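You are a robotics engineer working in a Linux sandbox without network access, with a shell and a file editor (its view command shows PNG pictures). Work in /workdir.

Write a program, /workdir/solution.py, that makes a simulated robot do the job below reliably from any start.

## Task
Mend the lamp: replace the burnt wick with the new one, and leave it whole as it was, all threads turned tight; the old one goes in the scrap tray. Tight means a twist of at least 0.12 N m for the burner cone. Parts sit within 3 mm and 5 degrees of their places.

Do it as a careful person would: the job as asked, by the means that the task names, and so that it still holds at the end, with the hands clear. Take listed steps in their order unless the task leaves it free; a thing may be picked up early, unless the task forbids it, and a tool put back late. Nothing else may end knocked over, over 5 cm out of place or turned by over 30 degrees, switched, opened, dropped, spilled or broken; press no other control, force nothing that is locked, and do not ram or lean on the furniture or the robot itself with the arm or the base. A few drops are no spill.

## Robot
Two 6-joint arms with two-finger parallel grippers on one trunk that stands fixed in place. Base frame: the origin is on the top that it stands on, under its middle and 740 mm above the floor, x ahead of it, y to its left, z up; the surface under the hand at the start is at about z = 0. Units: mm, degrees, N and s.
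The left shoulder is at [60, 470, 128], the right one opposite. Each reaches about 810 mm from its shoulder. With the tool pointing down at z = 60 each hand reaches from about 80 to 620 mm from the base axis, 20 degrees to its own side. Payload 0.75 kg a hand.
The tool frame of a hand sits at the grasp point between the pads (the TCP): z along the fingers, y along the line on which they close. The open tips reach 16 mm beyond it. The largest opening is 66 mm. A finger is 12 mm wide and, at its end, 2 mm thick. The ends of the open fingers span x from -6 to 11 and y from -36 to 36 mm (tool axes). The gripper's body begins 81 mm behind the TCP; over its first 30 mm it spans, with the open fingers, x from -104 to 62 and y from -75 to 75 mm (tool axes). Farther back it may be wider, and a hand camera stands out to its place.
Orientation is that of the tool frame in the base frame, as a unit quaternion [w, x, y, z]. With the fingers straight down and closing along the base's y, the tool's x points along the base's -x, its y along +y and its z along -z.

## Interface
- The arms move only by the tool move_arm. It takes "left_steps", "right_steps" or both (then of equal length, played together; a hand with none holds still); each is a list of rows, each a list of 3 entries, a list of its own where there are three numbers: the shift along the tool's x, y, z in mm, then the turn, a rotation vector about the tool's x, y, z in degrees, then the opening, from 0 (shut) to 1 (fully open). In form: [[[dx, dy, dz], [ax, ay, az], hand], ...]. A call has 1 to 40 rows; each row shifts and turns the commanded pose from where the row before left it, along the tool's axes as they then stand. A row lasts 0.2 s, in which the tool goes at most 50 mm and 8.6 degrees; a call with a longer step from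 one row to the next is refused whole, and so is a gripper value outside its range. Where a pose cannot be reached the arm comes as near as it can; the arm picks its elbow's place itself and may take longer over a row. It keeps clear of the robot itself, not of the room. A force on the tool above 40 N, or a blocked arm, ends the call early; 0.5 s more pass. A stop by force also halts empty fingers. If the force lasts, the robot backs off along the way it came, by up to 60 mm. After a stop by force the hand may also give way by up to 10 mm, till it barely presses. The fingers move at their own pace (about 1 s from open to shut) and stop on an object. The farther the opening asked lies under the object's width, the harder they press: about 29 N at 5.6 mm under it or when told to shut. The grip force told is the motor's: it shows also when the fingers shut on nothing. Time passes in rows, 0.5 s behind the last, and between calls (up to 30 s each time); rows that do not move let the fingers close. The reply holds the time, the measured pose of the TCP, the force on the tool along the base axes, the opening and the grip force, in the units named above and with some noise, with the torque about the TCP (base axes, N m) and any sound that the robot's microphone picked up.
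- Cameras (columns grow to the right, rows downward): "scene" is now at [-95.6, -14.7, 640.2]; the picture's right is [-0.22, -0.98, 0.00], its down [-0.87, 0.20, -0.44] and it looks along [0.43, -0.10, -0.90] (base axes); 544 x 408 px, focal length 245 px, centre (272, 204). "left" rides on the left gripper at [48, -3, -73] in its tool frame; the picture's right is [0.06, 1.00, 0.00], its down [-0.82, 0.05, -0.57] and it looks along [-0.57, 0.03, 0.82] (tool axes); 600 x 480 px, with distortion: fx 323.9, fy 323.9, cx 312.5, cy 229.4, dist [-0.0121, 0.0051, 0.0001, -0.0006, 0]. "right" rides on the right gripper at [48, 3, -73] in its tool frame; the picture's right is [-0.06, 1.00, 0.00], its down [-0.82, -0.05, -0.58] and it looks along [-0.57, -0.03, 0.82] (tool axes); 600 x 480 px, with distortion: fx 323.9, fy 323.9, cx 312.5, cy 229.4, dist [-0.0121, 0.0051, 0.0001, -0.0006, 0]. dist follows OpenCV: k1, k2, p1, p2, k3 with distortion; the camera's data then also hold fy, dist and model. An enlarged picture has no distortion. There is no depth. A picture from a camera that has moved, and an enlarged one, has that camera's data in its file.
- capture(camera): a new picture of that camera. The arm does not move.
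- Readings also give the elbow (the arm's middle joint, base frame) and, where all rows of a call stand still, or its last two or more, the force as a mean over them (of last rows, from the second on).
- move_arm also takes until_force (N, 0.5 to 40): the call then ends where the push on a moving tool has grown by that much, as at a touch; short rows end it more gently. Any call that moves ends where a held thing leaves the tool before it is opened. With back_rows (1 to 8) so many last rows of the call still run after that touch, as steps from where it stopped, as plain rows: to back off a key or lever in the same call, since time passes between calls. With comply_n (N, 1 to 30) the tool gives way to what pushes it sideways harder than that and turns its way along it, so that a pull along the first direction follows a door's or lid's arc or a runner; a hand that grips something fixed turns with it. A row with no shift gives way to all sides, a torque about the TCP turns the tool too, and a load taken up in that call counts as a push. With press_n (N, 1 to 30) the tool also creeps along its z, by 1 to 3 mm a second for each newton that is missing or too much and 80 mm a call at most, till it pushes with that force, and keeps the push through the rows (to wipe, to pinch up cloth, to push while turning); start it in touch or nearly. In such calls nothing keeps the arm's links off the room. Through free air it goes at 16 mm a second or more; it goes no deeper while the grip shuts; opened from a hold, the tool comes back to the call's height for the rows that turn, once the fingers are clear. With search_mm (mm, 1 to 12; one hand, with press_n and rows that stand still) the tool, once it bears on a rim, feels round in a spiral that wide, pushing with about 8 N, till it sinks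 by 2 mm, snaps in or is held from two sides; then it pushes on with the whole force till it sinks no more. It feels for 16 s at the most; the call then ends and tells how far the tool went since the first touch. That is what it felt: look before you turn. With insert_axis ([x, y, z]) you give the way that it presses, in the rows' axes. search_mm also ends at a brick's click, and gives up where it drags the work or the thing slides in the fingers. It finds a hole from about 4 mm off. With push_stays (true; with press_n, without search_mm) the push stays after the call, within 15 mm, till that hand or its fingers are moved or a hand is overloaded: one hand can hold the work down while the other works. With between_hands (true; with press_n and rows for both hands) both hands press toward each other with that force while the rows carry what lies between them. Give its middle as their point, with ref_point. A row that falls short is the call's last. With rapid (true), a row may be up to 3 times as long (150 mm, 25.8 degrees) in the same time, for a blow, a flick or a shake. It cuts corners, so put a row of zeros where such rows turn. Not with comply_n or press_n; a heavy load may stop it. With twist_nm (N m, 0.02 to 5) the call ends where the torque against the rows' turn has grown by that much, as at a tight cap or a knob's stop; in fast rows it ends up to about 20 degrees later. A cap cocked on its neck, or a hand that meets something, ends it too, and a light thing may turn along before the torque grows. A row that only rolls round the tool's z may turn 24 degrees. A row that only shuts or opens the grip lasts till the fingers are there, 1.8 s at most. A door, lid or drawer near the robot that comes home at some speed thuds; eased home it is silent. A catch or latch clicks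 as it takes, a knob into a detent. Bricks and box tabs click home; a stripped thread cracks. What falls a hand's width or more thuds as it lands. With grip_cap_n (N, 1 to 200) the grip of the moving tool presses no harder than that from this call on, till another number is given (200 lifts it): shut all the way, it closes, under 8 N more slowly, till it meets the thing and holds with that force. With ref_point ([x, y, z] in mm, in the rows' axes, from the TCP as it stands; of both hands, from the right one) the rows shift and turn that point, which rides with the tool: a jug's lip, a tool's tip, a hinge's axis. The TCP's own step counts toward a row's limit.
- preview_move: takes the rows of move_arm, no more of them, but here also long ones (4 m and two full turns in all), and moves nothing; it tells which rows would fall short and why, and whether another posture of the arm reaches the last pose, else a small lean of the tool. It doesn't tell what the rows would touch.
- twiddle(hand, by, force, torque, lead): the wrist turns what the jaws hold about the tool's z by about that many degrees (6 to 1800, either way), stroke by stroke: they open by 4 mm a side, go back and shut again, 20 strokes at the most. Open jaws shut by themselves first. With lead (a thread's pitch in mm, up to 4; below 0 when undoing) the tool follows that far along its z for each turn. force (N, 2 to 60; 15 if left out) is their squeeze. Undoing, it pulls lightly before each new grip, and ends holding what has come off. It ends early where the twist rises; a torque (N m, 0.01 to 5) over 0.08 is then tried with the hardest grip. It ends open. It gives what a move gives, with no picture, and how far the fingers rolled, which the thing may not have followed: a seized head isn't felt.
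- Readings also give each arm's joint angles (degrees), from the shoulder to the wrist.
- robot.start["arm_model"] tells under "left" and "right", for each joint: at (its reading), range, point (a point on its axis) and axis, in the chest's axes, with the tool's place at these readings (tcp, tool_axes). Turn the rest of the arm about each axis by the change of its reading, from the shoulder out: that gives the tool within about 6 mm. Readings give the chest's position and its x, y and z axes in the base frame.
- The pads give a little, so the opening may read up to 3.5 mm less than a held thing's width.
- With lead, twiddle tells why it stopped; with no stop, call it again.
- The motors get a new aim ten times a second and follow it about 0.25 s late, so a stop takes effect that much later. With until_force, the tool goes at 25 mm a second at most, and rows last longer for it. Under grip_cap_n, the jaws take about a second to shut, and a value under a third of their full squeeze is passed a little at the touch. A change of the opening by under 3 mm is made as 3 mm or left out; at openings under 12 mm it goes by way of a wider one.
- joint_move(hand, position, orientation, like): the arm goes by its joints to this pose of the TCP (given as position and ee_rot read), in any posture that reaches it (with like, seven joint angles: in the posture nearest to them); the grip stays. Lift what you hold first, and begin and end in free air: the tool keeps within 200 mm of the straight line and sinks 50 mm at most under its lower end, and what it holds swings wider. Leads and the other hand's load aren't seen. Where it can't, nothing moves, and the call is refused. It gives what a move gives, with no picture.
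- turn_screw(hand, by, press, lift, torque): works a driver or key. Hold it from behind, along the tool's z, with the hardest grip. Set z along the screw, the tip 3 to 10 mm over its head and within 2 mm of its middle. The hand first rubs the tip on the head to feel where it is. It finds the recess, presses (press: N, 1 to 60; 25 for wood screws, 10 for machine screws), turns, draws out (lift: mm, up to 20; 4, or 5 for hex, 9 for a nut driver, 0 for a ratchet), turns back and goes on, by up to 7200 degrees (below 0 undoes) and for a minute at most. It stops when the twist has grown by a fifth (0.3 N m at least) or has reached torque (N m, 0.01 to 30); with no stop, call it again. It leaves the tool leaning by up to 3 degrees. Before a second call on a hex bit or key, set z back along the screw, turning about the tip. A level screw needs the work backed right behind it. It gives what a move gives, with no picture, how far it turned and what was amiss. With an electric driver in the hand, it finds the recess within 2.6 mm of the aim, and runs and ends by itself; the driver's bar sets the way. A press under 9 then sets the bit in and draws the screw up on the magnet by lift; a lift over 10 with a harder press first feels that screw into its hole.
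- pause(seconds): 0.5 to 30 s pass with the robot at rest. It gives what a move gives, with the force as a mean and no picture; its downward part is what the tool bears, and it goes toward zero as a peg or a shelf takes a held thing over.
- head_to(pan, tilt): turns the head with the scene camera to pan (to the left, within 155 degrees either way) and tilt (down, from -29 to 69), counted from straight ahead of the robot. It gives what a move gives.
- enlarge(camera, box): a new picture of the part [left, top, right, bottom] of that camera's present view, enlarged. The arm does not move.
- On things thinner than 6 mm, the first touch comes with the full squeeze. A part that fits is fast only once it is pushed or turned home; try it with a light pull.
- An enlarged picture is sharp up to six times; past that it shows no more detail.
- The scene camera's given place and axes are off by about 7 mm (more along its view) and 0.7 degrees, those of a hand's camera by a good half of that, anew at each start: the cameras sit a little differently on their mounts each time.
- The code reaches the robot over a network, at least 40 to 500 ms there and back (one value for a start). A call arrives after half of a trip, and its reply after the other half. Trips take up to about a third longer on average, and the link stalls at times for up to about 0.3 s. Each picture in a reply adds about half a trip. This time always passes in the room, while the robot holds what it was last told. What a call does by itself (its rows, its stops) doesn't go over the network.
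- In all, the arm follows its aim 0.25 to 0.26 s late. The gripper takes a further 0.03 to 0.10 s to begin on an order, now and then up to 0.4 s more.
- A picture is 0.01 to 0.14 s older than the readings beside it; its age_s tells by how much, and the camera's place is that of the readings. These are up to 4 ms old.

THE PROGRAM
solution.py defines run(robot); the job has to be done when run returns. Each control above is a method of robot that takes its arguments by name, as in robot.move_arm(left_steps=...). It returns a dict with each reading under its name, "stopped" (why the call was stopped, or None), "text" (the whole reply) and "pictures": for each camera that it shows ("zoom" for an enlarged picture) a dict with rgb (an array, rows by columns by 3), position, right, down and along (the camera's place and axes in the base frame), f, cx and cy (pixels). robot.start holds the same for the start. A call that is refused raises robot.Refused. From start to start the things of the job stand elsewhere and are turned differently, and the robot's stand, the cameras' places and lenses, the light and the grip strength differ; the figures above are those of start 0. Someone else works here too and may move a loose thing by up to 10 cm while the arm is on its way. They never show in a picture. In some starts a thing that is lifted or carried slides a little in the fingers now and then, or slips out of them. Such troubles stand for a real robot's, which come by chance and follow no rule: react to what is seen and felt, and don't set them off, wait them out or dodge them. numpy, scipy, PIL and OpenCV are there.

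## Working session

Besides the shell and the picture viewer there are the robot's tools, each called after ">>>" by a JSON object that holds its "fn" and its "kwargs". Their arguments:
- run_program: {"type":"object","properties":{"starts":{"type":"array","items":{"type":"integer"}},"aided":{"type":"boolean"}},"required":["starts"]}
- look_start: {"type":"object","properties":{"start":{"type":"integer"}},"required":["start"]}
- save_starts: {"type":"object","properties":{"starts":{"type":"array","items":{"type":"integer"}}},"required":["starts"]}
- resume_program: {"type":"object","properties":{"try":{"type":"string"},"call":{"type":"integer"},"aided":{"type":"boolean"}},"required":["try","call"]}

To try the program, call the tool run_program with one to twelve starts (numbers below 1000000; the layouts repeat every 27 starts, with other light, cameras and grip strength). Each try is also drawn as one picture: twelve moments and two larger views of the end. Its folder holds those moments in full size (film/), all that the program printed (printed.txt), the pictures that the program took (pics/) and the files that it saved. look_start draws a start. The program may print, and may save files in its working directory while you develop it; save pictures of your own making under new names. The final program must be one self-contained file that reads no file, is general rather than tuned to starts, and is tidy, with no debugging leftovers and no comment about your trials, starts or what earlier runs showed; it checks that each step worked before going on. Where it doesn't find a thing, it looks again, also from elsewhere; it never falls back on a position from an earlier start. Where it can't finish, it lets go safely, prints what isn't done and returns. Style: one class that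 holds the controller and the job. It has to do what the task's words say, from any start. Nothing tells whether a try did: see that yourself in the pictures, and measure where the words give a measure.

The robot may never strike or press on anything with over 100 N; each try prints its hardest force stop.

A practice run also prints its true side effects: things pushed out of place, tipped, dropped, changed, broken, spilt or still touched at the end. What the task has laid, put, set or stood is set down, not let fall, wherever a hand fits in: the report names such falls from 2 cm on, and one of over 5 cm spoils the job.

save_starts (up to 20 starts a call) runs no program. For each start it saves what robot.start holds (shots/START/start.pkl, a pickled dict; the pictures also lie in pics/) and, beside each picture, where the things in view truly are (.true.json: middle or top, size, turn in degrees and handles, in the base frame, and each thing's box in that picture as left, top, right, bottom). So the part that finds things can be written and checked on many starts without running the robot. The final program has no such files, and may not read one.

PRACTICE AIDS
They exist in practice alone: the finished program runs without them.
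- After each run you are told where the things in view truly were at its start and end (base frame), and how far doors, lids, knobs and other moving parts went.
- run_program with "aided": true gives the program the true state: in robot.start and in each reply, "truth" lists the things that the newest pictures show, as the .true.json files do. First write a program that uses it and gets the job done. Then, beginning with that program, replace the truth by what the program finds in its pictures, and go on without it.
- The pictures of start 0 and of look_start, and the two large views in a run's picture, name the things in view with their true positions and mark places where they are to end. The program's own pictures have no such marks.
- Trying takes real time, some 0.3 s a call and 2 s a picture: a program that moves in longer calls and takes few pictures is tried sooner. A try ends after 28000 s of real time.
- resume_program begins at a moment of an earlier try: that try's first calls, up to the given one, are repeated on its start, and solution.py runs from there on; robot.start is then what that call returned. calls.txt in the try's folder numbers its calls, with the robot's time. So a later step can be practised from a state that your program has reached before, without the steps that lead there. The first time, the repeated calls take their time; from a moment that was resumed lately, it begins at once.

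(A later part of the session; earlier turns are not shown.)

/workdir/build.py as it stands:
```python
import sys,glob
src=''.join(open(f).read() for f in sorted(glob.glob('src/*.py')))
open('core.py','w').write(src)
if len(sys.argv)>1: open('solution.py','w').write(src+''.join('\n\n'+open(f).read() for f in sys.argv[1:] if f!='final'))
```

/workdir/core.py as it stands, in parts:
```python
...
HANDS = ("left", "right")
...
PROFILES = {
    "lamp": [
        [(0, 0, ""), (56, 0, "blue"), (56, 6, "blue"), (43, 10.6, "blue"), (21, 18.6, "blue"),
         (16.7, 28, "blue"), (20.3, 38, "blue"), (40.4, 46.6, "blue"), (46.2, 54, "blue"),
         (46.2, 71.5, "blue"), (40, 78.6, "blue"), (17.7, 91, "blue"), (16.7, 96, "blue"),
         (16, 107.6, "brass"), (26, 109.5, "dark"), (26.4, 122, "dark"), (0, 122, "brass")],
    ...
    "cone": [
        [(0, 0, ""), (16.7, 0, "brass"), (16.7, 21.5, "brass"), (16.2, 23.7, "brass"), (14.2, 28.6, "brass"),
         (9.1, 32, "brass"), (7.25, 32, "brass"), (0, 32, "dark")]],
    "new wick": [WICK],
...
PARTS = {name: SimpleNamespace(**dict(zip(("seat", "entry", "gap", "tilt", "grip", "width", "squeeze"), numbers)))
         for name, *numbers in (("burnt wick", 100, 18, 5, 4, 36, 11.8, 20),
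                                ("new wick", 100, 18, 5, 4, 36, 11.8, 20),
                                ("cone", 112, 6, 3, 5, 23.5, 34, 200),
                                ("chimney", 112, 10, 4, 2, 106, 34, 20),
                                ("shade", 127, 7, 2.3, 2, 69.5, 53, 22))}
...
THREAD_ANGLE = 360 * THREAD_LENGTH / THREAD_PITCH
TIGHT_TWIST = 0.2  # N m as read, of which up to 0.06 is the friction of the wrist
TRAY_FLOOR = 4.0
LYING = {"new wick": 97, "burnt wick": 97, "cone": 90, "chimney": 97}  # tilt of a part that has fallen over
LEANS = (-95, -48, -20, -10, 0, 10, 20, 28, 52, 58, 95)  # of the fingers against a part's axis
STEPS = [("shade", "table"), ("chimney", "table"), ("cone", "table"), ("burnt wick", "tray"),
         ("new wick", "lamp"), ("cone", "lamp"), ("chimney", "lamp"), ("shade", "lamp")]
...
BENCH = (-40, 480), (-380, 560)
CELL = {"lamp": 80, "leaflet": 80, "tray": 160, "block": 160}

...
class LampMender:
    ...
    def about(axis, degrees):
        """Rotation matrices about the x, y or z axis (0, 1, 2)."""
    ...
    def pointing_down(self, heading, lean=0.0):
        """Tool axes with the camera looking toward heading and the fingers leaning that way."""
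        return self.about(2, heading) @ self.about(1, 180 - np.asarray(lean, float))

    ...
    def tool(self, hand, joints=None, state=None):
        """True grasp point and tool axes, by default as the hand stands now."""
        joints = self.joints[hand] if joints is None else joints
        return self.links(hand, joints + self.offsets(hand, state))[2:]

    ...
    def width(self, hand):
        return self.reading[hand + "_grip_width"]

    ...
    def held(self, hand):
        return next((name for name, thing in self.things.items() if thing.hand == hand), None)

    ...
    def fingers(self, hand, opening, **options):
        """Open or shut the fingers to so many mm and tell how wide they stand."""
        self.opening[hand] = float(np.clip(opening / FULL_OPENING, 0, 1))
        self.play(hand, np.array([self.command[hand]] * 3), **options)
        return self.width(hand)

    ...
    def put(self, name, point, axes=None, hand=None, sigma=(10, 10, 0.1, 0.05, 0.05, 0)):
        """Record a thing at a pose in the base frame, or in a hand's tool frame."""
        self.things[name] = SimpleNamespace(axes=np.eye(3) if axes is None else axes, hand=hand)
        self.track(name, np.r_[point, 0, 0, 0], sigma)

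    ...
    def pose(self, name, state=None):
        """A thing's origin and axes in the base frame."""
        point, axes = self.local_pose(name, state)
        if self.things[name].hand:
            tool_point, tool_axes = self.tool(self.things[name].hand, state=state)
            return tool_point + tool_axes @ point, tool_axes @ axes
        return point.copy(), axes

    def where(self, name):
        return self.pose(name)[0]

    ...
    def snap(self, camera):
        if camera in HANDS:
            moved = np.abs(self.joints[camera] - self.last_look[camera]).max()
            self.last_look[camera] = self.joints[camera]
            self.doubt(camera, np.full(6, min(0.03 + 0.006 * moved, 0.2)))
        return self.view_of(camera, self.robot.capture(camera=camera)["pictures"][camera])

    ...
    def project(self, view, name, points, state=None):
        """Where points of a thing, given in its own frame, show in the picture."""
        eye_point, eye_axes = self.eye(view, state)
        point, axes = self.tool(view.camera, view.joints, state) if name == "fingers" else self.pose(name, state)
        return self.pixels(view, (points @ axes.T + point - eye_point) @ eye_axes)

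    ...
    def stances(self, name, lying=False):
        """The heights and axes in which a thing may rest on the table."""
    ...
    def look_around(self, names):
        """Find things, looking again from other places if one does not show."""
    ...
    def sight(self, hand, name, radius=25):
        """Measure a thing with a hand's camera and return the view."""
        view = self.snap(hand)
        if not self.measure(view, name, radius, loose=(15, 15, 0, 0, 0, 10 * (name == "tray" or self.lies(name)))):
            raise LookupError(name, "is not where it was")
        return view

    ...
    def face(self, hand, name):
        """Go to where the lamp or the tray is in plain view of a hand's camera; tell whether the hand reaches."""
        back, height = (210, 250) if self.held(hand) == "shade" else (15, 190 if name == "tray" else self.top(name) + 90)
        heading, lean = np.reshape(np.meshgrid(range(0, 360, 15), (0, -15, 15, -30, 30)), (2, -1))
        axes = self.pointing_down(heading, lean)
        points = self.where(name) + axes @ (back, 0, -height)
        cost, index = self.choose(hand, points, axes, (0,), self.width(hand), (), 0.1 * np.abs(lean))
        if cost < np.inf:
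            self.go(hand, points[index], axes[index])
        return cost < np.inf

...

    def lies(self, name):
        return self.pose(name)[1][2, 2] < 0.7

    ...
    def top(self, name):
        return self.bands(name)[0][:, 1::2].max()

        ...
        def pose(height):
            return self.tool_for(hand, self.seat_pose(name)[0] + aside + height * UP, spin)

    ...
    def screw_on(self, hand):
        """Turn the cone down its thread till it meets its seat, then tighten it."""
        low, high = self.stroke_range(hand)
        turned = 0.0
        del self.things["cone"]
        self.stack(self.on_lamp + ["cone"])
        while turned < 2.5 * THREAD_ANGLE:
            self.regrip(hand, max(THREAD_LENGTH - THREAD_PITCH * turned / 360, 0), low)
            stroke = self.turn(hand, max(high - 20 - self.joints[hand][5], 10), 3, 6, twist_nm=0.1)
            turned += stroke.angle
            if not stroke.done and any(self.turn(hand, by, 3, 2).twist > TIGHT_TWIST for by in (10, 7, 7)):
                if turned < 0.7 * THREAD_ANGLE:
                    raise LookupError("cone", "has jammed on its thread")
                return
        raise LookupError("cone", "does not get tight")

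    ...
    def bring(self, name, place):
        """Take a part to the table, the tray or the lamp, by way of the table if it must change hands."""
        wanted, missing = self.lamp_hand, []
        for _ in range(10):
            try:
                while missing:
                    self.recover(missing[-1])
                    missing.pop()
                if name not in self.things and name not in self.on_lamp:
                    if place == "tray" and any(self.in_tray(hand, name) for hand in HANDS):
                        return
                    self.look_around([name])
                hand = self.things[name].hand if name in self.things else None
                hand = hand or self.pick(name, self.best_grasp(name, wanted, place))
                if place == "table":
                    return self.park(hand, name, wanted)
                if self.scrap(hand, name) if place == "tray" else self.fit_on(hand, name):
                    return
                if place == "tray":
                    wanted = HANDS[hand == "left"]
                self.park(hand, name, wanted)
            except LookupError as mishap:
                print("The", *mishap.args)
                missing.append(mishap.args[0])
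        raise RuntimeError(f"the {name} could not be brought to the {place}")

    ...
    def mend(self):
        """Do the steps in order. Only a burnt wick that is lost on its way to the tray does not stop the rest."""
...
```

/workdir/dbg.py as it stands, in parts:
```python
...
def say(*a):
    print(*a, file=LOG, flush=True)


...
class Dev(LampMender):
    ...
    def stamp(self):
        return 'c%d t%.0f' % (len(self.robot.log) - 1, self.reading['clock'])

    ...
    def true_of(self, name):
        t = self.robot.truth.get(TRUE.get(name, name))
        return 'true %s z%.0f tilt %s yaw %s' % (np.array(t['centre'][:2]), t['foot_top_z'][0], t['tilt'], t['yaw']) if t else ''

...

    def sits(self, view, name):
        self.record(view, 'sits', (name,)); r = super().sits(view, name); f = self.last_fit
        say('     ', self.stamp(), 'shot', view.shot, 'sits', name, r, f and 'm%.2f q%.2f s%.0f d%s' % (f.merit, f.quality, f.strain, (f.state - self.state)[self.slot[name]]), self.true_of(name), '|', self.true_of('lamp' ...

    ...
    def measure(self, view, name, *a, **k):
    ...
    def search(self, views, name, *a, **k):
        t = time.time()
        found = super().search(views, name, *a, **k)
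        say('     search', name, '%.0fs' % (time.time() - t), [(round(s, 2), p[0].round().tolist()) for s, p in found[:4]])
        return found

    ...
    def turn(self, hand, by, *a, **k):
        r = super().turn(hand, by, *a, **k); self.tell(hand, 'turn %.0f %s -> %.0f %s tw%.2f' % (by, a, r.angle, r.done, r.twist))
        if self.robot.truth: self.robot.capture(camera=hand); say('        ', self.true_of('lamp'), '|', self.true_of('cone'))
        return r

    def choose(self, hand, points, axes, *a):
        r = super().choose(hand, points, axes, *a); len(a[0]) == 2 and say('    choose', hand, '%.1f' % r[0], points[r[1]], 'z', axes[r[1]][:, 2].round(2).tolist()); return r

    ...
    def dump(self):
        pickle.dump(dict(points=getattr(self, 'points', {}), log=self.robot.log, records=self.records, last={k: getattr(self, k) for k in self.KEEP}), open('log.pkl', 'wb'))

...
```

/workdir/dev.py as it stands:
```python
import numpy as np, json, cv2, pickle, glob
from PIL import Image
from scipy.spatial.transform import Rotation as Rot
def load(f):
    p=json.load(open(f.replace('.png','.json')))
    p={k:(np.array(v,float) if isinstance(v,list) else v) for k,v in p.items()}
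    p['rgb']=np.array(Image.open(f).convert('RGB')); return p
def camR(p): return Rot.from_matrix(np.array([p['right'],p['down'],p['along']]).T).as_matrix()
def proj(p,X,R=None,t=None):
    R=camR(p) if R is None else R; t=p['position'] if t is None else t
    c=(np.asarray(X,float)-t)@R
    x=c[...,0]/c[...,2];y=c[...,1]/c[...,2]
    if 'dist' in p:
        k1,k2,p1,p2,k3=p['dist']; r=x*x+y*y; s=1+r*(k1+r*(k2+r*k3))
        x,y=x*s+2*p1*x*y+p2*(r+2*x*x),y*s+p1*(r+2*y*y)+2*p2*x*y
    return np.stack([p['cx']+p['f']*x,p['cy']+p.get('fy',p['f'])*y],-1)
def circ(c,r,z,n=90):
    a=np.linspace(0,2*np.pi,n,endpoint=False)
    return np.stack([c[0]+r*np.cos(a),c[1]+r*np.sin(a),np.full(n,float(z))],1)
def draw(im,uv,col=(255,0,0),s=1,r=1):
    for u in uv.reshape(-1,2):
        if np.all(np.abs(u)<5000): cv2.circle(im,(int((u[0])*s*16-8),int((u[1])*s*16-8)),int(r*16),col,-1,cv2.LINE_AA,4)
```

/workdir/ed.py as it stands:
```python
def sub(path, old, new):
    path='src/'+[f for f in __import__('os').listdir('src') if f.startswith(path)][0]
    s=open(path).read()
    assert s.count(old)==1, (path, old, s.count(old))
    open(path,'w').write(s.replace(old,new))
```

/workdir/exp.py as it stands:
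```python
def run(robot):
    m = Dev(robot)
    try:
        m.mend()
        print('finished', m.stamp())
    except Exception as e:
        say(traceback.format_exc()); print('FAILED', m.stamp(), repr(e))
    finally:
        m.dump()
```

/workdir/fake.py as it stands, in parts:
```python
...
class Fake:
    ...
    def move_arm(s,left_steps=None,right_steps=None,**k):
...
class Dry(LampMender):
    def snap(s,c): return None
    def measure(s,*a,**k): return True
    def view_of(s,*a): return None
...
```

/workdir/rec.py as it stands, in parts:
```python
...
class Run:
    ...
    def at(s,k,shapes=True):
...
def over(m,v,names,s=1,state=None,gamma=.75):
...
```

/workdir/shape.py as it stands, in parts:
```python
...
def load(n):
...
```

```bash
cd /workdir; python3 - <<'E'
from ed import sub
sub('a','''        [(0, 0, ""), (16.7, 0, "brass"), (16.7, 21.5, "brass"), (16.2, 23.7, "brass"), (14.2, 28.6, "brass"),
         (9.1, 32, "brass"), (7.25, 32, "brass"), (0, 32, "dark")]],''','''        [(0, 0, ""), (12.5, 0, "dark"), (16.7, 0, "brass"), (16.7, 21.5, "brass"), (16.2, 23.7, "brass"),
         (14.2, 28.6, "brass"), (9.1, 32, "brass"), (7.25, 32, "brass"), (0, 32, "dark")]],''')
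sub('a','TIGHT_TWIST = 0.2  #','TIGHT_TWIST = 0.24  #')
sub('a','LEANS = (-95, -48, -20, -10, 0, 10, 20, 28, 52, 58, 95)','LEANS = (-135, -95, -48, -20, -10, 0, 10, 20, 28, 52, 58, 95, 135)')
sub('a','''CELL = {''','''CLEAR_MATCH = {"cone": 0.45}  # the cone looks much alike whichever way it rests
CELL = {''')
sub('e','''any(self.turn(hand, by, 3, 2).twist > TIGHT_TWIST for by in (10, 7, 7))''','''any(self.turn(hand, by, 5, 2).twist > TIGHT_TWIST for by in (10, 8, 8, 8))''')
sub('e','''        if not self.measure(view, name, radius, loose=(15, 15, 0, 0, 0, 10 * (name == "tray" or self.lies(name)))):
''','''        if not self.measure(view, name, radius, (15, 15, 0, 0, 0, 10 * self.lies(name)), CLEAR_MATCH.get(name, 0.23)):
''')
sub('e','''        """Go to where the lamp or the tray is in plain view of a hand's camera; tell whether the hand reaches."""
        back, height = (210, 250) if self.held(hand) == "shade" else (15, 190 if name == "tray" else self.top(name) + 90)
        heading, lean = np.reshape(np.meshgrid(range(0, 360, 15), (0, -15, 15, -30, 30)), (2, -1))
        axes = self.pointing_down(heading, lean)
        points = self.where(name) + axes @ (back, 0, -height)
        cost, index = self.choose(hand, points, axes, (0,), self.width(hand), (), 0.1 * np.abs(lean))
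''','''        """Go to where a thing is in plain view of a hand's camera; tell whether the hand reaches."""
        height = 190 if name == "tray" else self.top(name) + (90 if name == "lamp" else 45)
        back, height = (210, 250) if self.held(hand) == "shade" else (15, height)
        heading, lean, farther = np.reshape(np.meshgrid(range(0, 360, 15), (0, -15, 15, -30, 30), (0, 50, 100)), (3, -1))
        axes = self.pointing_down(heading, lean)
        points = self.middle(name) + axes @ (back, 0, -height) - farther[:, None] * axes[..., 2]
        cost, index = self.choose(hand, points, axes, (0,), self.width(hand), (), 0.1 * (np.abs(lean) + farther))
''')
sub('e','''    def sits(self, view, name):''','''    def examine(self, name):
        """Look at a part that may have fallen from close by, where it shows which way it stands or lies."""
        middle, reach = self.middle(name), self.top(name) / 2 + 20
        hands = sorted(HANDS, key=lambda hand: np.linalg.norm(middle - self.shoulder[hand]))
        hand = next((hand for hand in hands if not self.held(hand) and self.face(hand, name)), None)
        if hand:
            view = self.snap(hand)
            upside_down = [(self.top(name), self.about(1, 180))] * (name == "cone")
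            found = self.search([view], name, self.stances(name) + self.stances(name, True) + upside_down,
                                2 * reach / 3, [(at - reach, at + reach) for at in middle[:2]])
            if not found or found[0][0] < 0.3:
                raise LookupError(name, "is not where it was")
            self.put(name, *found[0][1], sigma=(10, 10, 0.1, 0.05, 0.05, 5))
            self.measure(view, name, 10, loose=(0,) * 6)

    def sits(self, view, name):''')
sub('e','''    def lies(self, name):''','''    def middle(self, name):
        """The spot of the table under the middle of a thing."""
        point, axes = self.pose(name)
        return (point + (self.top(name) / 2 if name in PARTS else 0) * axes[:, 2]) * (1, 1, 0)

    def lies(self, name):''')
sub('e','''                    self.look_around([name])
                hand =''','''                    self.look_around([name])
                    if name in LYING:
                        self.examine(name)
                hand =''')
E
python3 build.py dbg.py exp.py; cat > t18.py <<'E'
from rec import *
import time
def ex(m,view,name):
    middle, reach = m.middle(name), m.top(name) / 2 + 20
    up=[(m.top(name), m.about(1, 180))] * (name == "cone")
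    return m.search([view], name, m.stances(name) + m.stances(name, True) + up, 2 * reach / 3, [(at - reach, at + reach) for at in middle[:2]])
def show(run,ks):
    R=Run(run)
    for k in ks:
        m,v,r=R.at(k); name=r['args'][0]; m.shapes[name]=PROFILES[name]; t=time.time(); p,A=m.pose(name); f=ex(m,v,name)
        print(run,name,r['shot'],'was',A[:,2].round(1),'%.1fs'%(time.time()-t),*['| %.2f %s'%(s,A[:,2].round(1)) for s,(p,A) in f[:3]], '|| other %.2f'%max([s for s,(p,A) in f if A[:,2]@f[0][1][1][:,2]<.8]+[0]))
show('027_start74',(103,124,126,134,136))
import re,glob
for d in sorted(glob.glob('runs/02[3-6]*')):
    recs=pickle.load(open(d+'/log.pkl','rb'))['records']
    ks=[k for k,r in enumerate(recs) if r['what']=='measure' and r['args'][0] in LYING and r['args'][1][:1]==(70,) and (r['self']['things'][r['args'][0]].axes[2,2]<.7 or d.endswith(('026_start14','026_start55')))]
    if ks: show(d[5:],ks)
E
python3 t18.py
```

```text
027_start74 cone 44 was [ 0. -0.  1.] 2.1s | 0.66 [ 0. -0.  1.] | 0.37 [ 1. -0. -0.] | 0.29 [-1.  0. -0.] || other 0.37
027_start74 cone 54 was [ 0.7 -0.7 -0. ] 2.0s | 0.58 [-0.7  0.7  0. ] | 0.35 [ 0.7  0.7 -0. ] | 0.33 [-0.7 -0.7 -0. ] || other 0.35
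027_start74 cone 55 was [ 0.8 -0.6 -0. ] 2.0s | 0.58 [-0.7  0.7  0. ] | 0.42 [ 0.7 -0.7 -0. ] | 0.41 [ 0.9 -0.5 -0. ] || other 0.42
027_start74 cone 59 was [ 0. -0.  1.] 2.3s | 0.35 [-0.5  0.9 -0. ] | 0.32 [-0.  0.  1.] | 0.31 [-0. -0.  1.] || other 0.32
027_start74 cone 60 was [ 0. -0.  1.] 2.2s | 0.49 [-0.  0. -1.] | 0.49 [ 0.  0. -1.] | 0.36 [ 1. -0. -0.] || other 0.36
023_start4 new wick 35 was [ 0.  -1.  -0.1] 2.2s | 0.56 [ 0.  -1.  -0.1] | 0.26 [ 0.1  1.  -0.1] | 0.24 [ 0. -0.  1.] || other 0.26
023_start4 new wick 40 was [-0.9 -0.3 -0.1] 2.0s | 0.57 [-0.9 -0.3 -0.1] | 0.53 [-1.  -0.  -0.1] | 0.45 [-0.8 -0.6 -0.1] || other 0.29
025_start23 chimney 24 was [ 0.1 -1.  -0.1] 2.8s | 0.44 [ 0.2 -1.  -0.1] | 0.25 [-0.2  1.  -0.1] | 0.22 [ 0.1  1.  -0.1] || other 0.25
025_start31 new wick 35 was [ 0.  -1.  -0.1] 2.1s | 0.60 [-0.  -1.  -0.1] | 0.31 [ 0.   1.  -0.1] | 0.22 [-0.9  0.4 -0.1] || other 0.31
025_start31 new wick 40 was [-0.9 -0.3 -0.1] 1.9s | 0.64 [-0.9 -0.3 -0.1] | 0.62 [-1.  -0.1 -0.1] | 0.28 [ 1.   0.3 -0.1] || other 0.28
026_start14 new wick 35 was [-0.  0.  1.] 1.9s | 0.72 [-0. -0.  1.] | 0.27 [ 0.8 -0.6 -0.1] | 0.21 [-0. -0.  1.] || other 0.27
026_start14 cone 42 was [-0.  0.  1.] 2.0s | 0.68 [-0. -0.  1.] | 0.29 [-0.7 -0.7 -0. ] | 0.27 [-0.1 -1.  -0. ] || other 0.29
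026_start14 chimney 57 was [-0.  0.  1.] 2.6s | 0.50 [-0. -0.  1.] | 0.30 [-1.   0.  -0.1] | 0.29 [-1.   0.  -0.1] || other 0.30
026_start55 burnt wick 34 was [0. 0. 1.] 2.1s | 0.63 [ 0. -0.  1.] | 0.31 [ 1.  -0.1 -0.1] | 0.29 [ 0. -0.  1.] || other 0.31
026_start55 new wick 40 was [-0.  0.  1.] 2.1s | 0.64 [-0.  0.  1.] | 0.26 [-0.1 -1.  -0.1] | 0.25 [-0.2 -1.  -0.1] || other 0.26
026_start55 cone 47 was [-0.  0.  1.] 2.1s | 0.66 [-0. -0.  1.] | 0.31 [ 1. -0. -0.] | 0.25 [-0.7 -0.7 -0. ] || other 0.31
026_start55 chimney 61 was [-0.  0.  1.] 2.7s | 0.46 [-0. -0.  1.] | 0.30 [ 1.  -0.  -0.1] | 0.24 [ 0.3 -0.9 -0.1] || other 0.30
```

```bash
cd /workdir; cat > t19.py <<'E'
from rec import *
R=Run('027_start74'); ims=[]
rest=PROFILES['cone'][0][3:]
for r_in in (11.5,12,12.5,13,13.5):
    out=[]
    for k in (134,136,138,132):
        m,v,r=R.at(k); m.shapes['cone']=[[(0,0,''),(r_in,0,'dark'),(16.7,0,'brass')]+rest]
        middle,reach=m.middle('cone'),36
        f=m.search([v],'cone',[(32,m.about(1,180))],24,[(at-reach,at+reach) for at in middle[:2]])
        out.append(f[0][0] if f else 0)
        if r_in==12.5 and f:
            m.put('cone',*f[0][1]); m.measure(v,'cone',10)
            c=m.project(v,'cone',np.array([[0,0,0.]]))[0]
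            im=over(m,v,['cone'],s=2); x,y=np.clip((c*2).astype(int),150,np.array(im.shape[1::-1])-150); ims.append(im[y-150:y+150,x-150:x+150])
    print(r_in,np.array(out))
from PIL import Image
Image.fromarray(np.hstack(ims)).save('v.png')
E
python3 t19.py
```

```text
11.5 [0.46 0.34 0.26 0.39]
12 [0.55 0.39 0.23 0.46]
12.5 [0.2  0.49 0.22 0.24]
13 [0.21 0.45 0.23 0.46]
13.5 [0.39 0.43 0.33 0.5 ]
```

View /workdir/v.png

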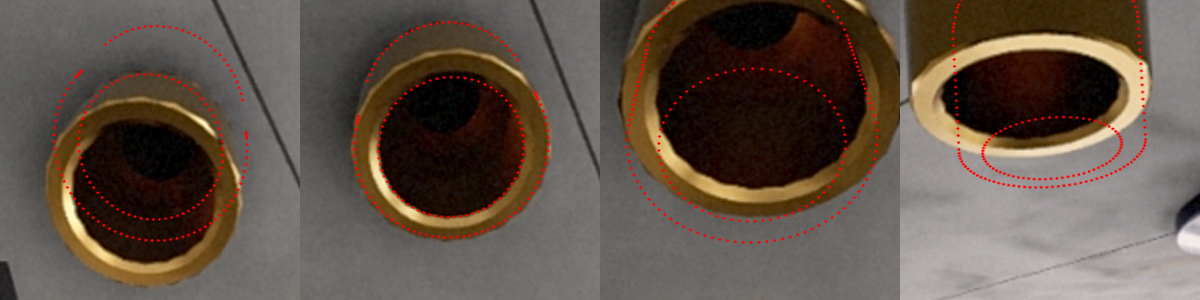

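```bash
cd /workdir; python3 - <<'E'
from ed import sub
sub('a','''CLEAR_MATCH = {"cone": 0.45}  # the cone looks much alike whichever way it rests
''','')
sub('a','(12.5, 0, "dark")','(12.2, 0, "dark")')
sub('e','''        """Measure a thing with a hand's camera and return the view."""
        view = self.snap(hand)
        if not self.measure(view, name, radius, (15, 15, 0, 0, 0, 10 * self.lies(name)), CLEAR_MATCH.get(name, 0.23)):
''','''        """Measure a thing with a hand's camera and return the view.

        The cone looks much alike whichever way it rests, so it takes a good match to count as upright.
        """
        view, lies = self.snap(hand), self.lies(name)
        least = 0.45 if name == "cone" and not lies else 0.23
        if not self.measure(view, name, radius, (15, 15, 0, 0, 0, 10 * lies), least):
''')
sub('e','''            view = self.snap(hand)
            upside_down = [(self.top(name), self.about(1, 180))] * (name == "cone")
            found = self.search([view], name, self.stances(name) + self.stances(name, True) + upside_down,
                                2 * reach / 3, [(at - reach, at + reach) for at in middle[:2]])
            if not found or found[0][0] < 0.3:
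                raise LookupError(name, "is not where it was")
            self.put(name, *found[0][1], sigma=(10, 10, 0.1, 0.05, 0.05, 5))
''','''            view, area = self.snap(hand), [(at - reach, at + reach) for at in middle[:2]]
            found = self.search([view], name, self.stances(name), reach / 2, area)
            found += self.search([view], name, self.stances(name, True), 2 * reach / 3, area)
            if name == "cone":
                found += self.search([view], name, [(self.top(name), self.about(1, 180))], reach / 3, area)
            score, pose = max(found, key=lambda each: each[0], default=(0, None))
            if score < 0.3:
                raise LookupError(name, "is not where it was")
            self.put(name, *pose, sigma=(10, 10, 0.1, 0.05, 0.05, 5))
''')
E
cat > exp_d.py <<'E'
class Dropper(Dev):
    def travel(self, hand, goal):
        name = self.held(hand)
        self.dropping = name in self.todo and self.step[1] != 'table' and name
        try: super().travel(hand, goal)
        finally: self.dropping = False

    def bring(self, name, place):
        self.step = name, place
        return super().bring(name, place)

    def follow(self, hand, path, *a, **k):
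        name = getattr(self, 'dropping', False)
        if name:
            away = np.linalg.norm((self.tool(hand, path)[0] - self.where('lamp'))[:, :2], axis=1) > 90
            rows = [r for r in np.flatnonzero(away) if r >= 1]
            if rows:
                self.dropping = False; self.todo.remove(name)
                super().follow(hand, path[:rows[min(self.rng.integers(0, 5), len(rows) - 1)] + 1], *a, rest=0)
                say('  DROP', name, 'at', self.tool(hand)[0])
                self.robot.move_arm(**{hand + '_steps': [[[0, 0, 0], [0, 0, 0], (PARTS[name].width + 8) / 66]] * 3})
                self.fingers(hand, 0)
        return super().follow(hand, path, *a, **k)

    def examine(self, name):
        try: super().examine(name)
        finally: say('  EXAMINE', name, name in self.things and (self.middle(name), self.pose(name)[1][:, 2]), self.true_of(name))


def run(robot):
    m = Dropper(robot)
    m.rng = np.random.default_rng(int(robot.start['pictures']['scene']['rgb'].sum()))
    m.todo = ['cone', ('new wick', 'burnt wick')[m.rng.integers(2)]]
    STEPS[-2:] = []
    try:
        m.mend()
        print('finished', m.stamp())
    except Exception as e:
        say(traceback.format_exc()); print('FAILED', m.stamp(), repr(e))
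    finally:
        m.dump()
E
sed -i 's/^    def measure(s,\*a,\*\*k): return True/&\n    def pinpoint(s,h,n): return None/' fake.py
python3 build.py dbg.py exp_d.py; python3 -c "import solution"; timeout 550 python3 fake.py $(seq 0 26) 2>&1 | cut -c1-34 | grep -c ' ok '
```

```text
27
```

>>> {"fn": "run_program", "kwargs": {"starts": [74,2,5,7,9,11,15,17,18,23,25,26], "aided": true}}

```text
start 74: the program ran to its end; ended at 448 s after 254 calls; force stops 0; side effects: none; picture: runs/028_start74/film.png
truly, at the start (base frame, mm): blue lamp base middle [188.0, -4.0, 67.0], turned -59.0 degrees; new wick middle [173.0, 135.0, 26.0], turned -91.0 degrees; glass chimney middle [188.0, -4.0, 175.0], turned -59.0 degrees; lamp shade middle [188.0, -4.0, 165.0], turned -59.0 degrees; scrap tray top [122.0, -192.0, 4.0], turned -82.0 degrees; scrap tray middle [122.0, -192.0, 11.0], turned -82.0 degrees
truly, at the end (base frame, mm): blue lamp base middle [187.0, -6.0, 67.0], turned -59.0 degrees; new wick middle [175.0, 88.0, 8.0], turned -110.0 degrees; glass chimney middle [322.0, -279.0, 63.0], turned -95.0 degrees; lamp shade middle [301.0, -137.0, 38.0], turned -75.0 degrees; burner cone middle [360.0, -18.0, 16.0], turned -47.0 degrees; burnt wick middle [119.0, -192.0, 12.0], turned 83.0 degrees; scrap tray top [122.0, -192.0, 4.0], turned -82.0 degrees; leaflet middle [331.0, 515.0, 133.0], turned -87.0 degrees; scrap tray middle [122.0, -192.0, 11.0], turned -82.0 degrees
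The shade has slipped out of the fingers
The new wick has slipped out of the fingers
Trouble: no hand can get at the new wick
Not done: new wick to the lamp, cone to the lamp
finished c254 t448

start 2: the program ran to its end; ended at 725 s after 489 calls; force stops 0; side effects: none; picture: runs/028_start2/film.png
truly, at the start (base frame, mm): blue lamp base middle [104.0, 139.0, 67.0], turned -147.0 degrees; new wick middle [262.0, -55.0, 26.0], turned 27.0 degrees; glass chimney middle [104.0, 139.0, 175.0], turned -147.0 degrees; lamp shade middle [104.0, 139.0, 165.0], turned -147.0 degrees; scrap tray top [40.0, -208.0, 4.0], turned -119.0 degrees; leaflet middle [454.0, 420.0, 133.0], turned -97.0 degrees
truly, at the end (base frame, mm): blue lamp base middle [104.0, 139.0, 67.0], turned -147.0 degrees; new wick middle [316.0, -89.0, 8.0], turned -73.0 degrees; glass chimney middle [240.0, 261.0, 63.0], turned -114.0 degrees; lamp shade middle [283.0, 100.0, 38.0], turned -132.0 degrees; burner cone middle [179.0, 20.0, 16.0], turned -103.0 degrees; burnt wick middle [44.0, -193.0, 12.0], turned 161.0 degrees; scrap tray top [40.0, -208.0, 4.0], turned -119.0 degrees; leaflet middle [454.0, 420.0, 133.0], turned -97.0 degrees; scrap tray middle [40.0, -208.0, 11.0], turned -119.0 degrees
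The new wick has slipped out of the fingers
Trouble: the new wick could not be brought to the lamp
Not done: new wick to the lamp, cone to the lamp
finished c489 t725

start 5: the program ran to its end; ended at 869 s after 447 calls; force stops 0; side effects: lamp wick old was dropped, not set down; picture: runs/028_start5/film.png
truly, at the start (base frame, mm): blue lamp base middle [76.0, 189.0, 67.0], turned -109.0 degrees; new wick middle [263.0, 3.0, 26.0], turned -47.0 degrees; glass chimney middle [76.0, 189.0, 175.0], turned -109.0 degrees; lamp shade middle [76.0, 189.0, 165.0], turned -109.0 degrees; scrap tray top [241.0, -202.0, 4.0], turned -98.0 degrees; leaflet middle [380.0, 457.0, 133.0], turned -85.0 degrees; scrap tray middle [241.0, -202.0, 11.0], turned -98.0 degrees
truly, at the end (base frame, mm): blue lamp base middle [79.0, 197.0, 67.0], turned -115.0 degrees; new wick middle [80.0, 197.0, 126.0], turned -77.0 degrees; glass chimney middle [202.0, 299.0, 63.0], turned -56.0 degrees; lamp shade middle [305.0, 119.0, 38.0], turned -78.0 degrees; burner cone middle [79.0, 197.0, 128.0], turned 98.0 degrees; burnt wick middle [179.0, -49.0, 8.0], turned -161.0 degrees; scrap tray top [241.0, -202.0, 4.0], turned -98.0 degrees; leaflet middle [380.0, 457.0, 133.0], turned -85.0 degrees; scrap tray middle [241.0, -202.0, 11.0], turned -98.0 degrees
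The burnt wick has slipped out of the fingers
The cone has slipped out of the fingers
The cone is not where it was
The lamp is mended and the burnt wick is in the tray.
finished c447 t869

start 7: the program ran to its end; ended at 430 s after 218 calls; force stops 0; side effects: none; picture: runs/028_start7/film.png
truly, at the start (base frame, mm): blue lamp base middle [75.0, 218.0, 67.0], turned -164.0 degrees; new wick middle [106.0, 54.0, 26.0], turned 117.0 degrees; glass chimney middle [75.0, 218.0, 175.0], turned -164.0 degrees; lamp shade middle [75.0, 218.0, 165.0], turned -164.0 degrees; scrap tray top [128.0, -160.0, 4.0], turned 84.0 degrees; leaflet middle [373.0, 464.0, 133.0], turned -102.0 degrees
truly, at the end (base frame, mm): blue lamp base middle [75.0, 219.0, 67.0], turned -164.0 degrees; new wick middle [49.0, 65.0, 8.0], turned 104.0 degrees; glass chimney middle [358.0, 139.0, 63.0], turned -110.0 degrees; lamp shade middle [241.0, 191.0, 38.0], turned -149.0 degrees; burner cone middle [317.0, 38.0, 16.0], turned -147.0 degrees; burnt wick middle [115.0, -141.0, 12.0], turned -149.0 degrees; scrap tray top [128.0, -160.0, 4.0], turned 84.0 degrees; leaflet middle [373.0, 464.0, 133.0], turned -102.0 degrees; scrap tray middle [128.0, -160.0, 11.0], turned 84.0 degrees
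The new wick has slipped out of the fingers
Trouble: no hand can get at the new wick
Not done: new wick to the lamp, cone to the lamp
finished c218 t430

start 9: the program ran to its end; ended at 527 s after 245 calls; force stops 0; side effects: none; picture: runs/028_start9/film.png
truly, at the start (base frame, mm): blue lamp base middle [101.0, 147.0, 67.0], turned -35.0 degrees; new wick middle [137.0, -14.0, 26.0], turned -173.0 degrees; glass chimney middle [101.0, 147.0, 175.0], turned -35.0 degrees; lamp shade middle [101.0, 147.0, 165.0], turned -35.0 degrees; scrap tray top [181.0, -161.0, 4.0], turned -126.0 degrees; leaflet middle [354.0, 469.0, 133.0], turned -100.0 degrees
truly, at the end (base frame, mm): blue lamp base middle [102.0, 149.0, 67.0], turned -33.0 degrees; new wick middle [69.0, 46.0, 8.0], turned -78.0 degrees; glass chimney middle [14.0, 279.0, 63.0], turned -48.0 degrees; lamp shade middle [281.0, 142.0, 38.0], turned -5.0 degrees; burner cone middle [241.0, 21.0, 16.0], turned -6.0 degrees; burnt wick middle [175.0, -142.0, 12.0], turned 22.0 degrees; scrap tray top [181.0, -161.0, 4.0], turned -126.0 degrees; leaflet middle [354.0, 469.0, 133.0], turned -100.0 degrees; scrap tray middle [181.0, -161.0, 11.0], turned -126.0 degrees
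The new wick has slipped out of the fingers
The new wick is not where it was
Trouble: no hand can get at the new wick
Not done: new wick to the lamp, cone to the lamp
finished c245 t527

start 11: the program ran to its end; ended at 618 s after 371 calls; force stops 0; side effects: lamp wick old was dropped, not set down; picture: runs/028_start11/film.png
truly, at the start (base frame, mm): blue lamp base middle [214.0, 57.0, 67.0], turned -96.0 degrees; new wick middle [16.0, -134.0, 26.0], turned 87.0 degrees; glass chimney middle [214.0, 57.0, 175.0], turned -96.0 degrees; lamp shade middle [214.0, 57.0, 165.0], turned -96.0 degrees; burner cone middle [214.0, 57.0, 128.0], turned -96.0 degrees; scrap tray top [131.0, -297.0, 4.0], turned -172.0 degrees; leaflet middle [410.0, 315.0, 133.0], turned -86.0 degrees; scrap tray middle [131.0, -297.0, 11.0], turned -172.0 degrees
truly, at the end (base frame, mm): blue lamp base middle [213.0, 58.0, 67.0], turned -96.0 degrees; new wick middle [213.0, 59.0, 126.0], turned 129.0 degrees; glass chimney middle [214.0, 243.0, 63.0], turned -96.0 degrees; lamp shade middle [76.0, 166.0, 38.0], turned -101.0 degrees; burner cone middle [213.0, 58.0, 128.0], turned 98.0 degrees; burnt wick middle [298.0, 196.0, 8.0], turned -19.0 degrees; scrap tray top [131.0, -297.0, 4.0], turned -172.0 degrees; leaflet middle [410.0, 315.0, 133.0], turned -86.0 degrees; scrap tray middle [131.0, -297.0, 11.0], turned -172.0 degrees
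The burnt wick has slipped out of the fingers
The cone has slipped out of the fingers
The lamp is mended and the burnt wick is in the tray.
finished c371 t618

start 15: the program ran to its end; ended at 471 s after 278 calls; force stops 0; side effects: lamp wick old was dropped, not set down; picture: runs/028_start15/film.png
truly, at the start (base frame, mm): blue lamp base middle [198.0, 17.0, 67.0], turned -128.0 degrees; new wick middle [114.0, 155.0, 26.0], turned -134.0 degrees; glass chimney middle [198.0, 17.0, 175.0], turned -128.0 degrees; lamp shade middle [198.0, 17.0, 165.0], turned -128.0 degrees; burner cone middle [198.0, 17.0, 128.0], turned -128.0 degrees; burnt wick middle [198.0, 17.0, 126.0], turned -128.0 degrees; scrap tray top [64.0, -216.0, 4.0], turned -72.0 degrees; scrap tray middle [64.0, -216.0, 11.0], turned -72.0 degrees
truly, at the end (base frame, mm): blue lamp base middle [197.0, 18.0, 67.0], turned -129.0 degrees; new wick middle [197.0, 18.0, 126.0], turned -68.0 degrees; glass chimney middle [19.0, 271.0, 63.0], turned 72.0 degrees; lamp shade middle [315.0, 143.0, 38.0], turned -74.0 degrees; burner cone middle [196.0, 278.0, 17.0], turned 15.0 degrees; burnt wick middle [155.0, -338.0, 8.0], turned 174.0 degrees; scrap tray top [64.0, -216.0, 4.0], turned -72.0 degrees; leaflet middle [323.0, 488.0, 133.0], turned -110.0 degrees; scrap tray middle [64.0, -216.0, 11.0], turned -72.0 degrees
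The burnt wick has slipped out of the fingers
The cone has slipped out of the fingers
Trouble: no hand can get at the cone
Not done: cone to the lamp
finished c278 t471

start 17: the program ran to its end; ended at 532 s after 269 calls; force stops 0; side effects: lamp wick old was dropped, not set down; picture: runs/028_start17/film.png
truly, at the start (base frame, mm): blue lamp base middle [150.0, 156.0, 67.0], turned -91.0 degrees; new wick middle [113.0, -13.0, 26.0], turned 31.0 degrees; glass chimney middle [150.0, 156.0, 175.0], turned -91.0 degrees; lamp shade middle [150.0, 156.0, 165.0], turned -91.0 degrees; scrap tray top [139.0, -228.0, 4.0], turned -100.0 degrees; leaflet middle [442.0, 455.0, 133.0], turned -103.0 degrees; scrap tray middle [139.0, -228.0, 11.0], turned -100.0 degrees
truly, at the end (base frame, mm): blue lamp base middle [150.0, 156.0, 67.0], turned -91.0 degrees; glass chimney middle [214.0, 322.0, 63.0], turned -56.0 degrees; lamp shade middle [314.0, 102.0, 38.0], turned -75.0 degrees; burner cone middle [76.0, 14.0, 16.0], turned -51.0 degrees; scrap tray top [139.0, -228.0, 4.0], turned -100.0 degrees; leaflet middle [442.0, 455.0, 133.0], turned -103.0 degrees; scrap tray middle [139.0, -228.0, 11.0], turned -100.0 degrees
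The burnt wick has slipped out of the fingers
The cone has slipped out of the fingers
Trouble: no hand can get at the cone
Not done: cone to the lamp
finished c269 t532

start 18: the program ran to its end; ended at 706 s after 341 calls; force stops 5, the hardest at 42 N; side effects: none; picture: runs/028_start18/film.png
truly, at the start (base frame, mm): blue lamp base middle [219.0, 74.0, 67.0], turned -119.0 degrees; new wick middle [71.0, 133.0, 26.0], turned 14.0 degrees; glass chimney middle [219.0, 74.0, 175.0], turned -119.0 degrees; lamp shade middle [219.0, 74.0, 165.0], turned -119.0 degrees; scrap tray top [219.0, -184.0, 4.0], turned -119.0 degrees; leaflet middle [305.0, 384.0, 133.0], turned -90.0 degrees; scrap tray middle [219.0, -184.0, 11.0], turned -119.0 degrees
truly, at the end (base frame, mm): blue lamp base middle [219.0, 74.0, 67.0], turned -119.0 degrees; new wick middle [35.0, 128.0, 8.0], turned 70.0 degrees; glass chimney middle [376.0, 60.0, 63.0], turned -113.0 degrees; lamp shade middle [-27.0, 198.0, 38.0], turned -18.0 degrees; burner cone middle [139.0, 223.0, 16.0], turned -157.0 degrees; burnt wick middle [212.0, -166.0, 12.0], turned -172.0 degrees; scrap tray top [219.0, -184.0, 4.0], turned -119.0 degrees; leaflet middle [305.0, 384.0, 133.0], turned -90.0 degrees; scrap tray middle [219.0, -184.0, 11.0], turned -119.0 degrees
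The new wick has slipped out of the fingers
The lamp or something else has stopped the left hand
The lamp or something else has stopped the left hand
The lamp or something else has stopped the left hand
The lamp or something else has stopped the left hand
Trouble: no hand can get at the new wick
Not done: new wick to the lamp, cone to the lamp
finished c341 t706

start 23: the program ran to its end; ended at 864 s after 481 calls; force stops 0; side effects: none; picture: runs/028_start23/film.png
truly, at the start (base frame, mm): blue lamp base middle [229.0, 91.0, 67.0], turned -35.0 degrees; new wick middle [114.0, 136.0, 26.0], turned -9.0 degrees; glass chimney middle [229.0, 91.0, 175.0], turned -35.0 degrees; lamp shade middle [229.0, 91.0, 165.0], turned -35.0 degrees; burner cone middle [229.0, 91.0, 128.0], turned -35.0 degrees; scrap tray top [245.0, -206.0, 4.0], turned -103.0 degrees; leaflet middle [350.0, 428.0, 133.0], turned -91.0 degrees; scrap tray middle [245.0, -206.0, 11.0], turned -103.0 degrees
truly, at the end (base frame, mm): blue lamp base middle [228.0, 91.0, 67.0], turned -35.0 degrees; new wick middle [364.0, -57.0, 8.0], turned 142.0 degrees; glass chimney middle [388.0, 120.0, 63.0], turned -39.0 degrees; lamp shade middle [25.0, 221.0, 38.0], turned 160.0 degrees; burner cone middle [164.0, 242.0, 16.0], turned -96.0 degrees; burnt wick middle [239.0, -189.0, 12.0], turned 22.0 degrees; scrap tray top [245.0, -206.0, 4.0], turned -103.0 degrees; leaflet middle [350.0, 428.0, 133.0], turned -91.0 degrees; scrap tray middle [245.0, -206.0, 11.0], turned -103.0 degrees
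The new wick has slipped out of the fingers
Trouble: the new wick could not be brought to the lamp
Not done: new wick to the lamp, cone to the lamp
finished c481 t864

start 25: the program ran to its end; ended at 634 s after 299 calls; force stops 0; side effects: none; picture: runs/028_start25/film.png
truly, at the start (base frame, mm): blue lamp base middle [168.0, 216.0, 67.0], turned -101.0 degrees; new wick middle [125.0, -105.0, 26.0], turned -44.0 degrees; glass chimney middle [168.0, 216.0, 175.0], turned -101.0 degrees; lamp shade middle [168.0, 216.0, 165.0], turned -101.0 degrees; scrap tray top [65.0, -239.0, 4.0], turned -110.0 degrees; leaflet middle [396.0, 444.0, 133.0], turned -77.0 degrees
truly, at the end (base frame, mm): blue lamp base middle [168.0, 217.0, 67.0], turned -100.0 degrees; new wick middle [168.0, 216.0, 126.0], turned -23.0 degrees; glass chimney middle [21.0, 162.0, 63.0], turned -126.0 degrees; lamp shade middle [283.0, 78.0, 38.0], turned -85.0 degrees; burner cone middle [232.0, 125.0, 17.0], turned -169.0 degrees; burnt wick middle [64.0, -218.0, 12.0], turned 170.0 degrees; scrap tray top [65.0, -239.0, 4.0], turned -110.0 degrees; leaflet middle [396.0, 444.0, 133.0], turned -77.0 degrees; scrap tray middle [65.0, -239.0, 11.0], turned -110.0 degrees
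The new wick has slipped out of the fingers
The cone has slipped out of the fingers
Trouble: no hand can get at the cone
Not done: cone to the lamp
finished c299 t634

start 26: the program ran to its end; ended at 444 s after 205 calls; force stops 0; side effects: lamp wick old was dropped, not set down; picture: runs/028_start26/film.png
truly, at the start (base frame, mm): blue lamp base middle [190.0, 59.0, 67.0], turned -137.0 degrees; new wick middle [177.0, -66.0, 26.0], turned 72.0 degrees; glass chimney middle [190.0, 59.0, 175.0], turned -137.0 degrees; lamp shade middle [190.0, 59.0, 165.0], turned -137.0 degrees; burner cone middle [190.0, 59.0, 128.0], turned -137.0 degrees; scrap tray top [200.0, -174.0, 4.0], turned -63.0 degrees; scrap tray middle [200.0, -174.0, 11.0], turned -63.0 degrees; leaflet middle [382.0, 422.0, 133.0], turned -77.0 degrees
truly, at the end (base frame, mm): blue lamp base middle [190.0, 59.0, 67.0], turned -137.0 degrees; new wick middle [161.0, -106.0, 8.0], turned 20.0 degrees; glass chimney middle [224.0, 241.0, 63.0], turned -122.0 degrees; lamp shade middle [62.0, 179.0, 38.0], turned -162.0 degrees; burner cone middle [362.0, 120.0, 16.0], turned -144.0 degrees; burnt wick middle [208.0, -49.0, 8.0], turned -151.0 degrees; scrap tray top [200.0, -174.0, 4.0], turned -63.0 degrees; leaflet middle [382.0, 422.0, 133.0], turned -77.0 degrees; scrap tray middle [200.0, -174.0, 11.0], turned -63.0 degrees
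The burnt wick has slipped out of the fingers
The new wick is not where it was
Trouble: no hand can get at the new wick
Not done: new wick to the lamp, cone to the lamp
finished c205 t444
```

```bash
cd /workdir; cat > t20.py <<'E'
import pickle,glob,numpy as np,os
np.set_printoptions(precision=0,suppress=True,linewidth=200)
for d in sorted(glob.glob('runs/0*')):
    if '028_' in d or not os.path.exists(d+'/log.pkl'): continue
    log=pickle.load(open(d+'/log.pkl','rb'))['log']
    for k,(n,kw,r) in enumerate(log):
        if r.get('stopped') and 'left the tool' in r['text']:
            h='left' if 'left_steps' in kw else 'right'
            j=max(i for i in range(k) if 'grip_cap_n' in log[i][1])
            p0=np.array(log[j][2][h+'_position']); p=np.array(r[h+'_position'])
            print(d[5:],k,'w%.0f'%log[j][2][h+'_grip_width'],'grasp at',p0,'moved',p-p0,'dt %.1f'%(r['clock']-log[j][2]['clock']),'calls',k-j,'rows',len(kw[h+'_steps']),r['stopped'][:18],'grasp no',sum('grip_cap_n' in log[i][1] for i in range(k)))
E
python3 t20.py; grep -h "DROP\|EXAMINE\|in_tray" runs/028_*/log.txt | sed -e 's/array//g; s/\[ */[/g; s/  */ /g' | cut -c1-150
```

```text
 DROP burnt wick at [111.5 138.9 339.5]
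 in_tray True true [298. 196.] z-4 tilt 97 yaw -19.0
 DROP cone at [19.3 279.2 118.8]
 EXAMINE cone (([13. , 284.3, 0. ]), ([-0., -0., 1.])) true [9. 288.] z0 tilt 0 yaw -76.0
 DROP burnt wick at [122. -92.3 259.1]
 in_tray True true [155. -338.] z-6 tilt 97 yaw 174.0
 DROP cone at [205.1 192.2 99.2]
 EXAMINE cone (([198.6, 271.7, 0. ]), ([0.3, -1. , 0. ])) true [196. 278.] z-7 tilt 90 yaw 15.0
 DROP burnt wick at [156.8 30.7 202.6]
 in_tray True true [176. 70.] z-7 tilt 97 yaw -19.0
 DROP cone at [237.9 -1.1 184. ]
 EXAMINE cone (([79. , 11.9, 0. ]), ([0., -0., 1.])) true [76. 14.] z0 tilt 0 yaw -51.0
 in_tray True true [212. -166.] z-3 tilt 97 yaw -172.0
 DROP new wick at [68. 130. 191.5]
 EXAMINE new wick (([82.1, 176.2, 0. ]), ([-0.3, 0.9, -0.1])) true [81. 180.] z-6 tilt 97 yaw -159.0
 in_tray True true [44. -193.] z-3 tilt 97 yaw 161.0
 DROP new wick at [257. -43.3 117. ]
 EXAMINE new wick (([251. , 14.1, 0. ]), ([-0.1, 1. , -0.1])) true [250. 16.] z-6 tilt 97 yaw 2.0
 in_tray True true [239. -189.] z-3 tilt 97 yaw 22.0
 DROP new wick at [108.8 130.3 121.2]
 EXAMINE new wick (([77. , 162.1, 0. ]), ([-0.7, 0.7, -0.1])) true [83. 164.] z-7 tilt 97 yaw 49.0
 in_tray True true [64. -218.] z-3 tilt 97 yaw 170.0
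 DROP new wick at [118.6 -104.3 96.3]
 EXAMINE new wick (([115. , -105.1, 0. ]), ([0., -0., 1.])) true [127. -105.] z0 tilt 0 yaw -43.0
 DROP cone at [140.8 38.5 187. ]
 EXAMINE cone (([229.6, 119.8, 0. ]), ([0.2, -1. , -0. ])) true [232. 125.] z-4 tilt 89 yaw -169.0
 DROP burnt wick at [173.4 -58.5 269.2]
 in_tray True true [208. -49.] z-4 tilt 97 yaw -151.0
 EXAMINE new wick (([161.2, -101.1, 0. ]), ([-0.7, -0.7, -0.1])) true [161. -106.] z-4 tilt 97 yaw 20.0
 DROP burnt wick at [149.5 -9.8 186.9]
 in_tray True true [179. -49.] z-7 tilt 97 yaw -161.0
 DROP cone at [174.4 63.9 103.8]
 EXAMINE cone (([128.7, 46.1, 0. ]), ([0., -0., -1.])) true [135. 39.] z0 tilt 180 yaw -63.0
 EXAMINE cone (([174. , 17.1, 0. ]), ([-0., 0., 1.])) true [178. 16.] z0 tilt 0 yaw -17.0
 in_tray True true [115. -141.] z0 tilt 97 yaw -149.0
 DROP new wick at [105.8 83.3 156.1]
 EXAMINE new wick (([48.7, 64.5, 0. ]), ([-0.9, -0.4, -0.1])) true [49. 65.] z-7 tilt 97 yaw 104.0
 in_tray True true [119. -192.] z-3 tilt 97 yaw 83.0
 DROP new wick at [119.1 106.1 156.7]
 EXAMINE new wick (([174.6, 80.6, 0. ]), ([0.9, -0.3, -0.1])) true [175. 88.] z-5 tilt 97 yaw -110.0
 in_tray True true [175. -142.] z-3 tilt 97 yaw 22.0
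 DROP new wick at [130.7 43.7 211.6]
 EXAMINE new wick False true [69. 46.] z-6 tilt 97 yaw -78.0
 EXAMINE new wick (([70.4, 51.2, 0. ]), ([-1. , 0.1, -0.1])) true [69. 46.] z-6 tilt 97 yaw -78.0Traceback (most recent call last):
  File "/workdir/t20.py", line 5, in <module>
    log=pickle.load(open(d+'/log.pkl','rb'))['log']
        ~~~~~~~~~~~~~~~~~~~~~~~~~~~~~~~~~~~~^^^^^^^
TypeError: list indices must be integers or slices, not str
```

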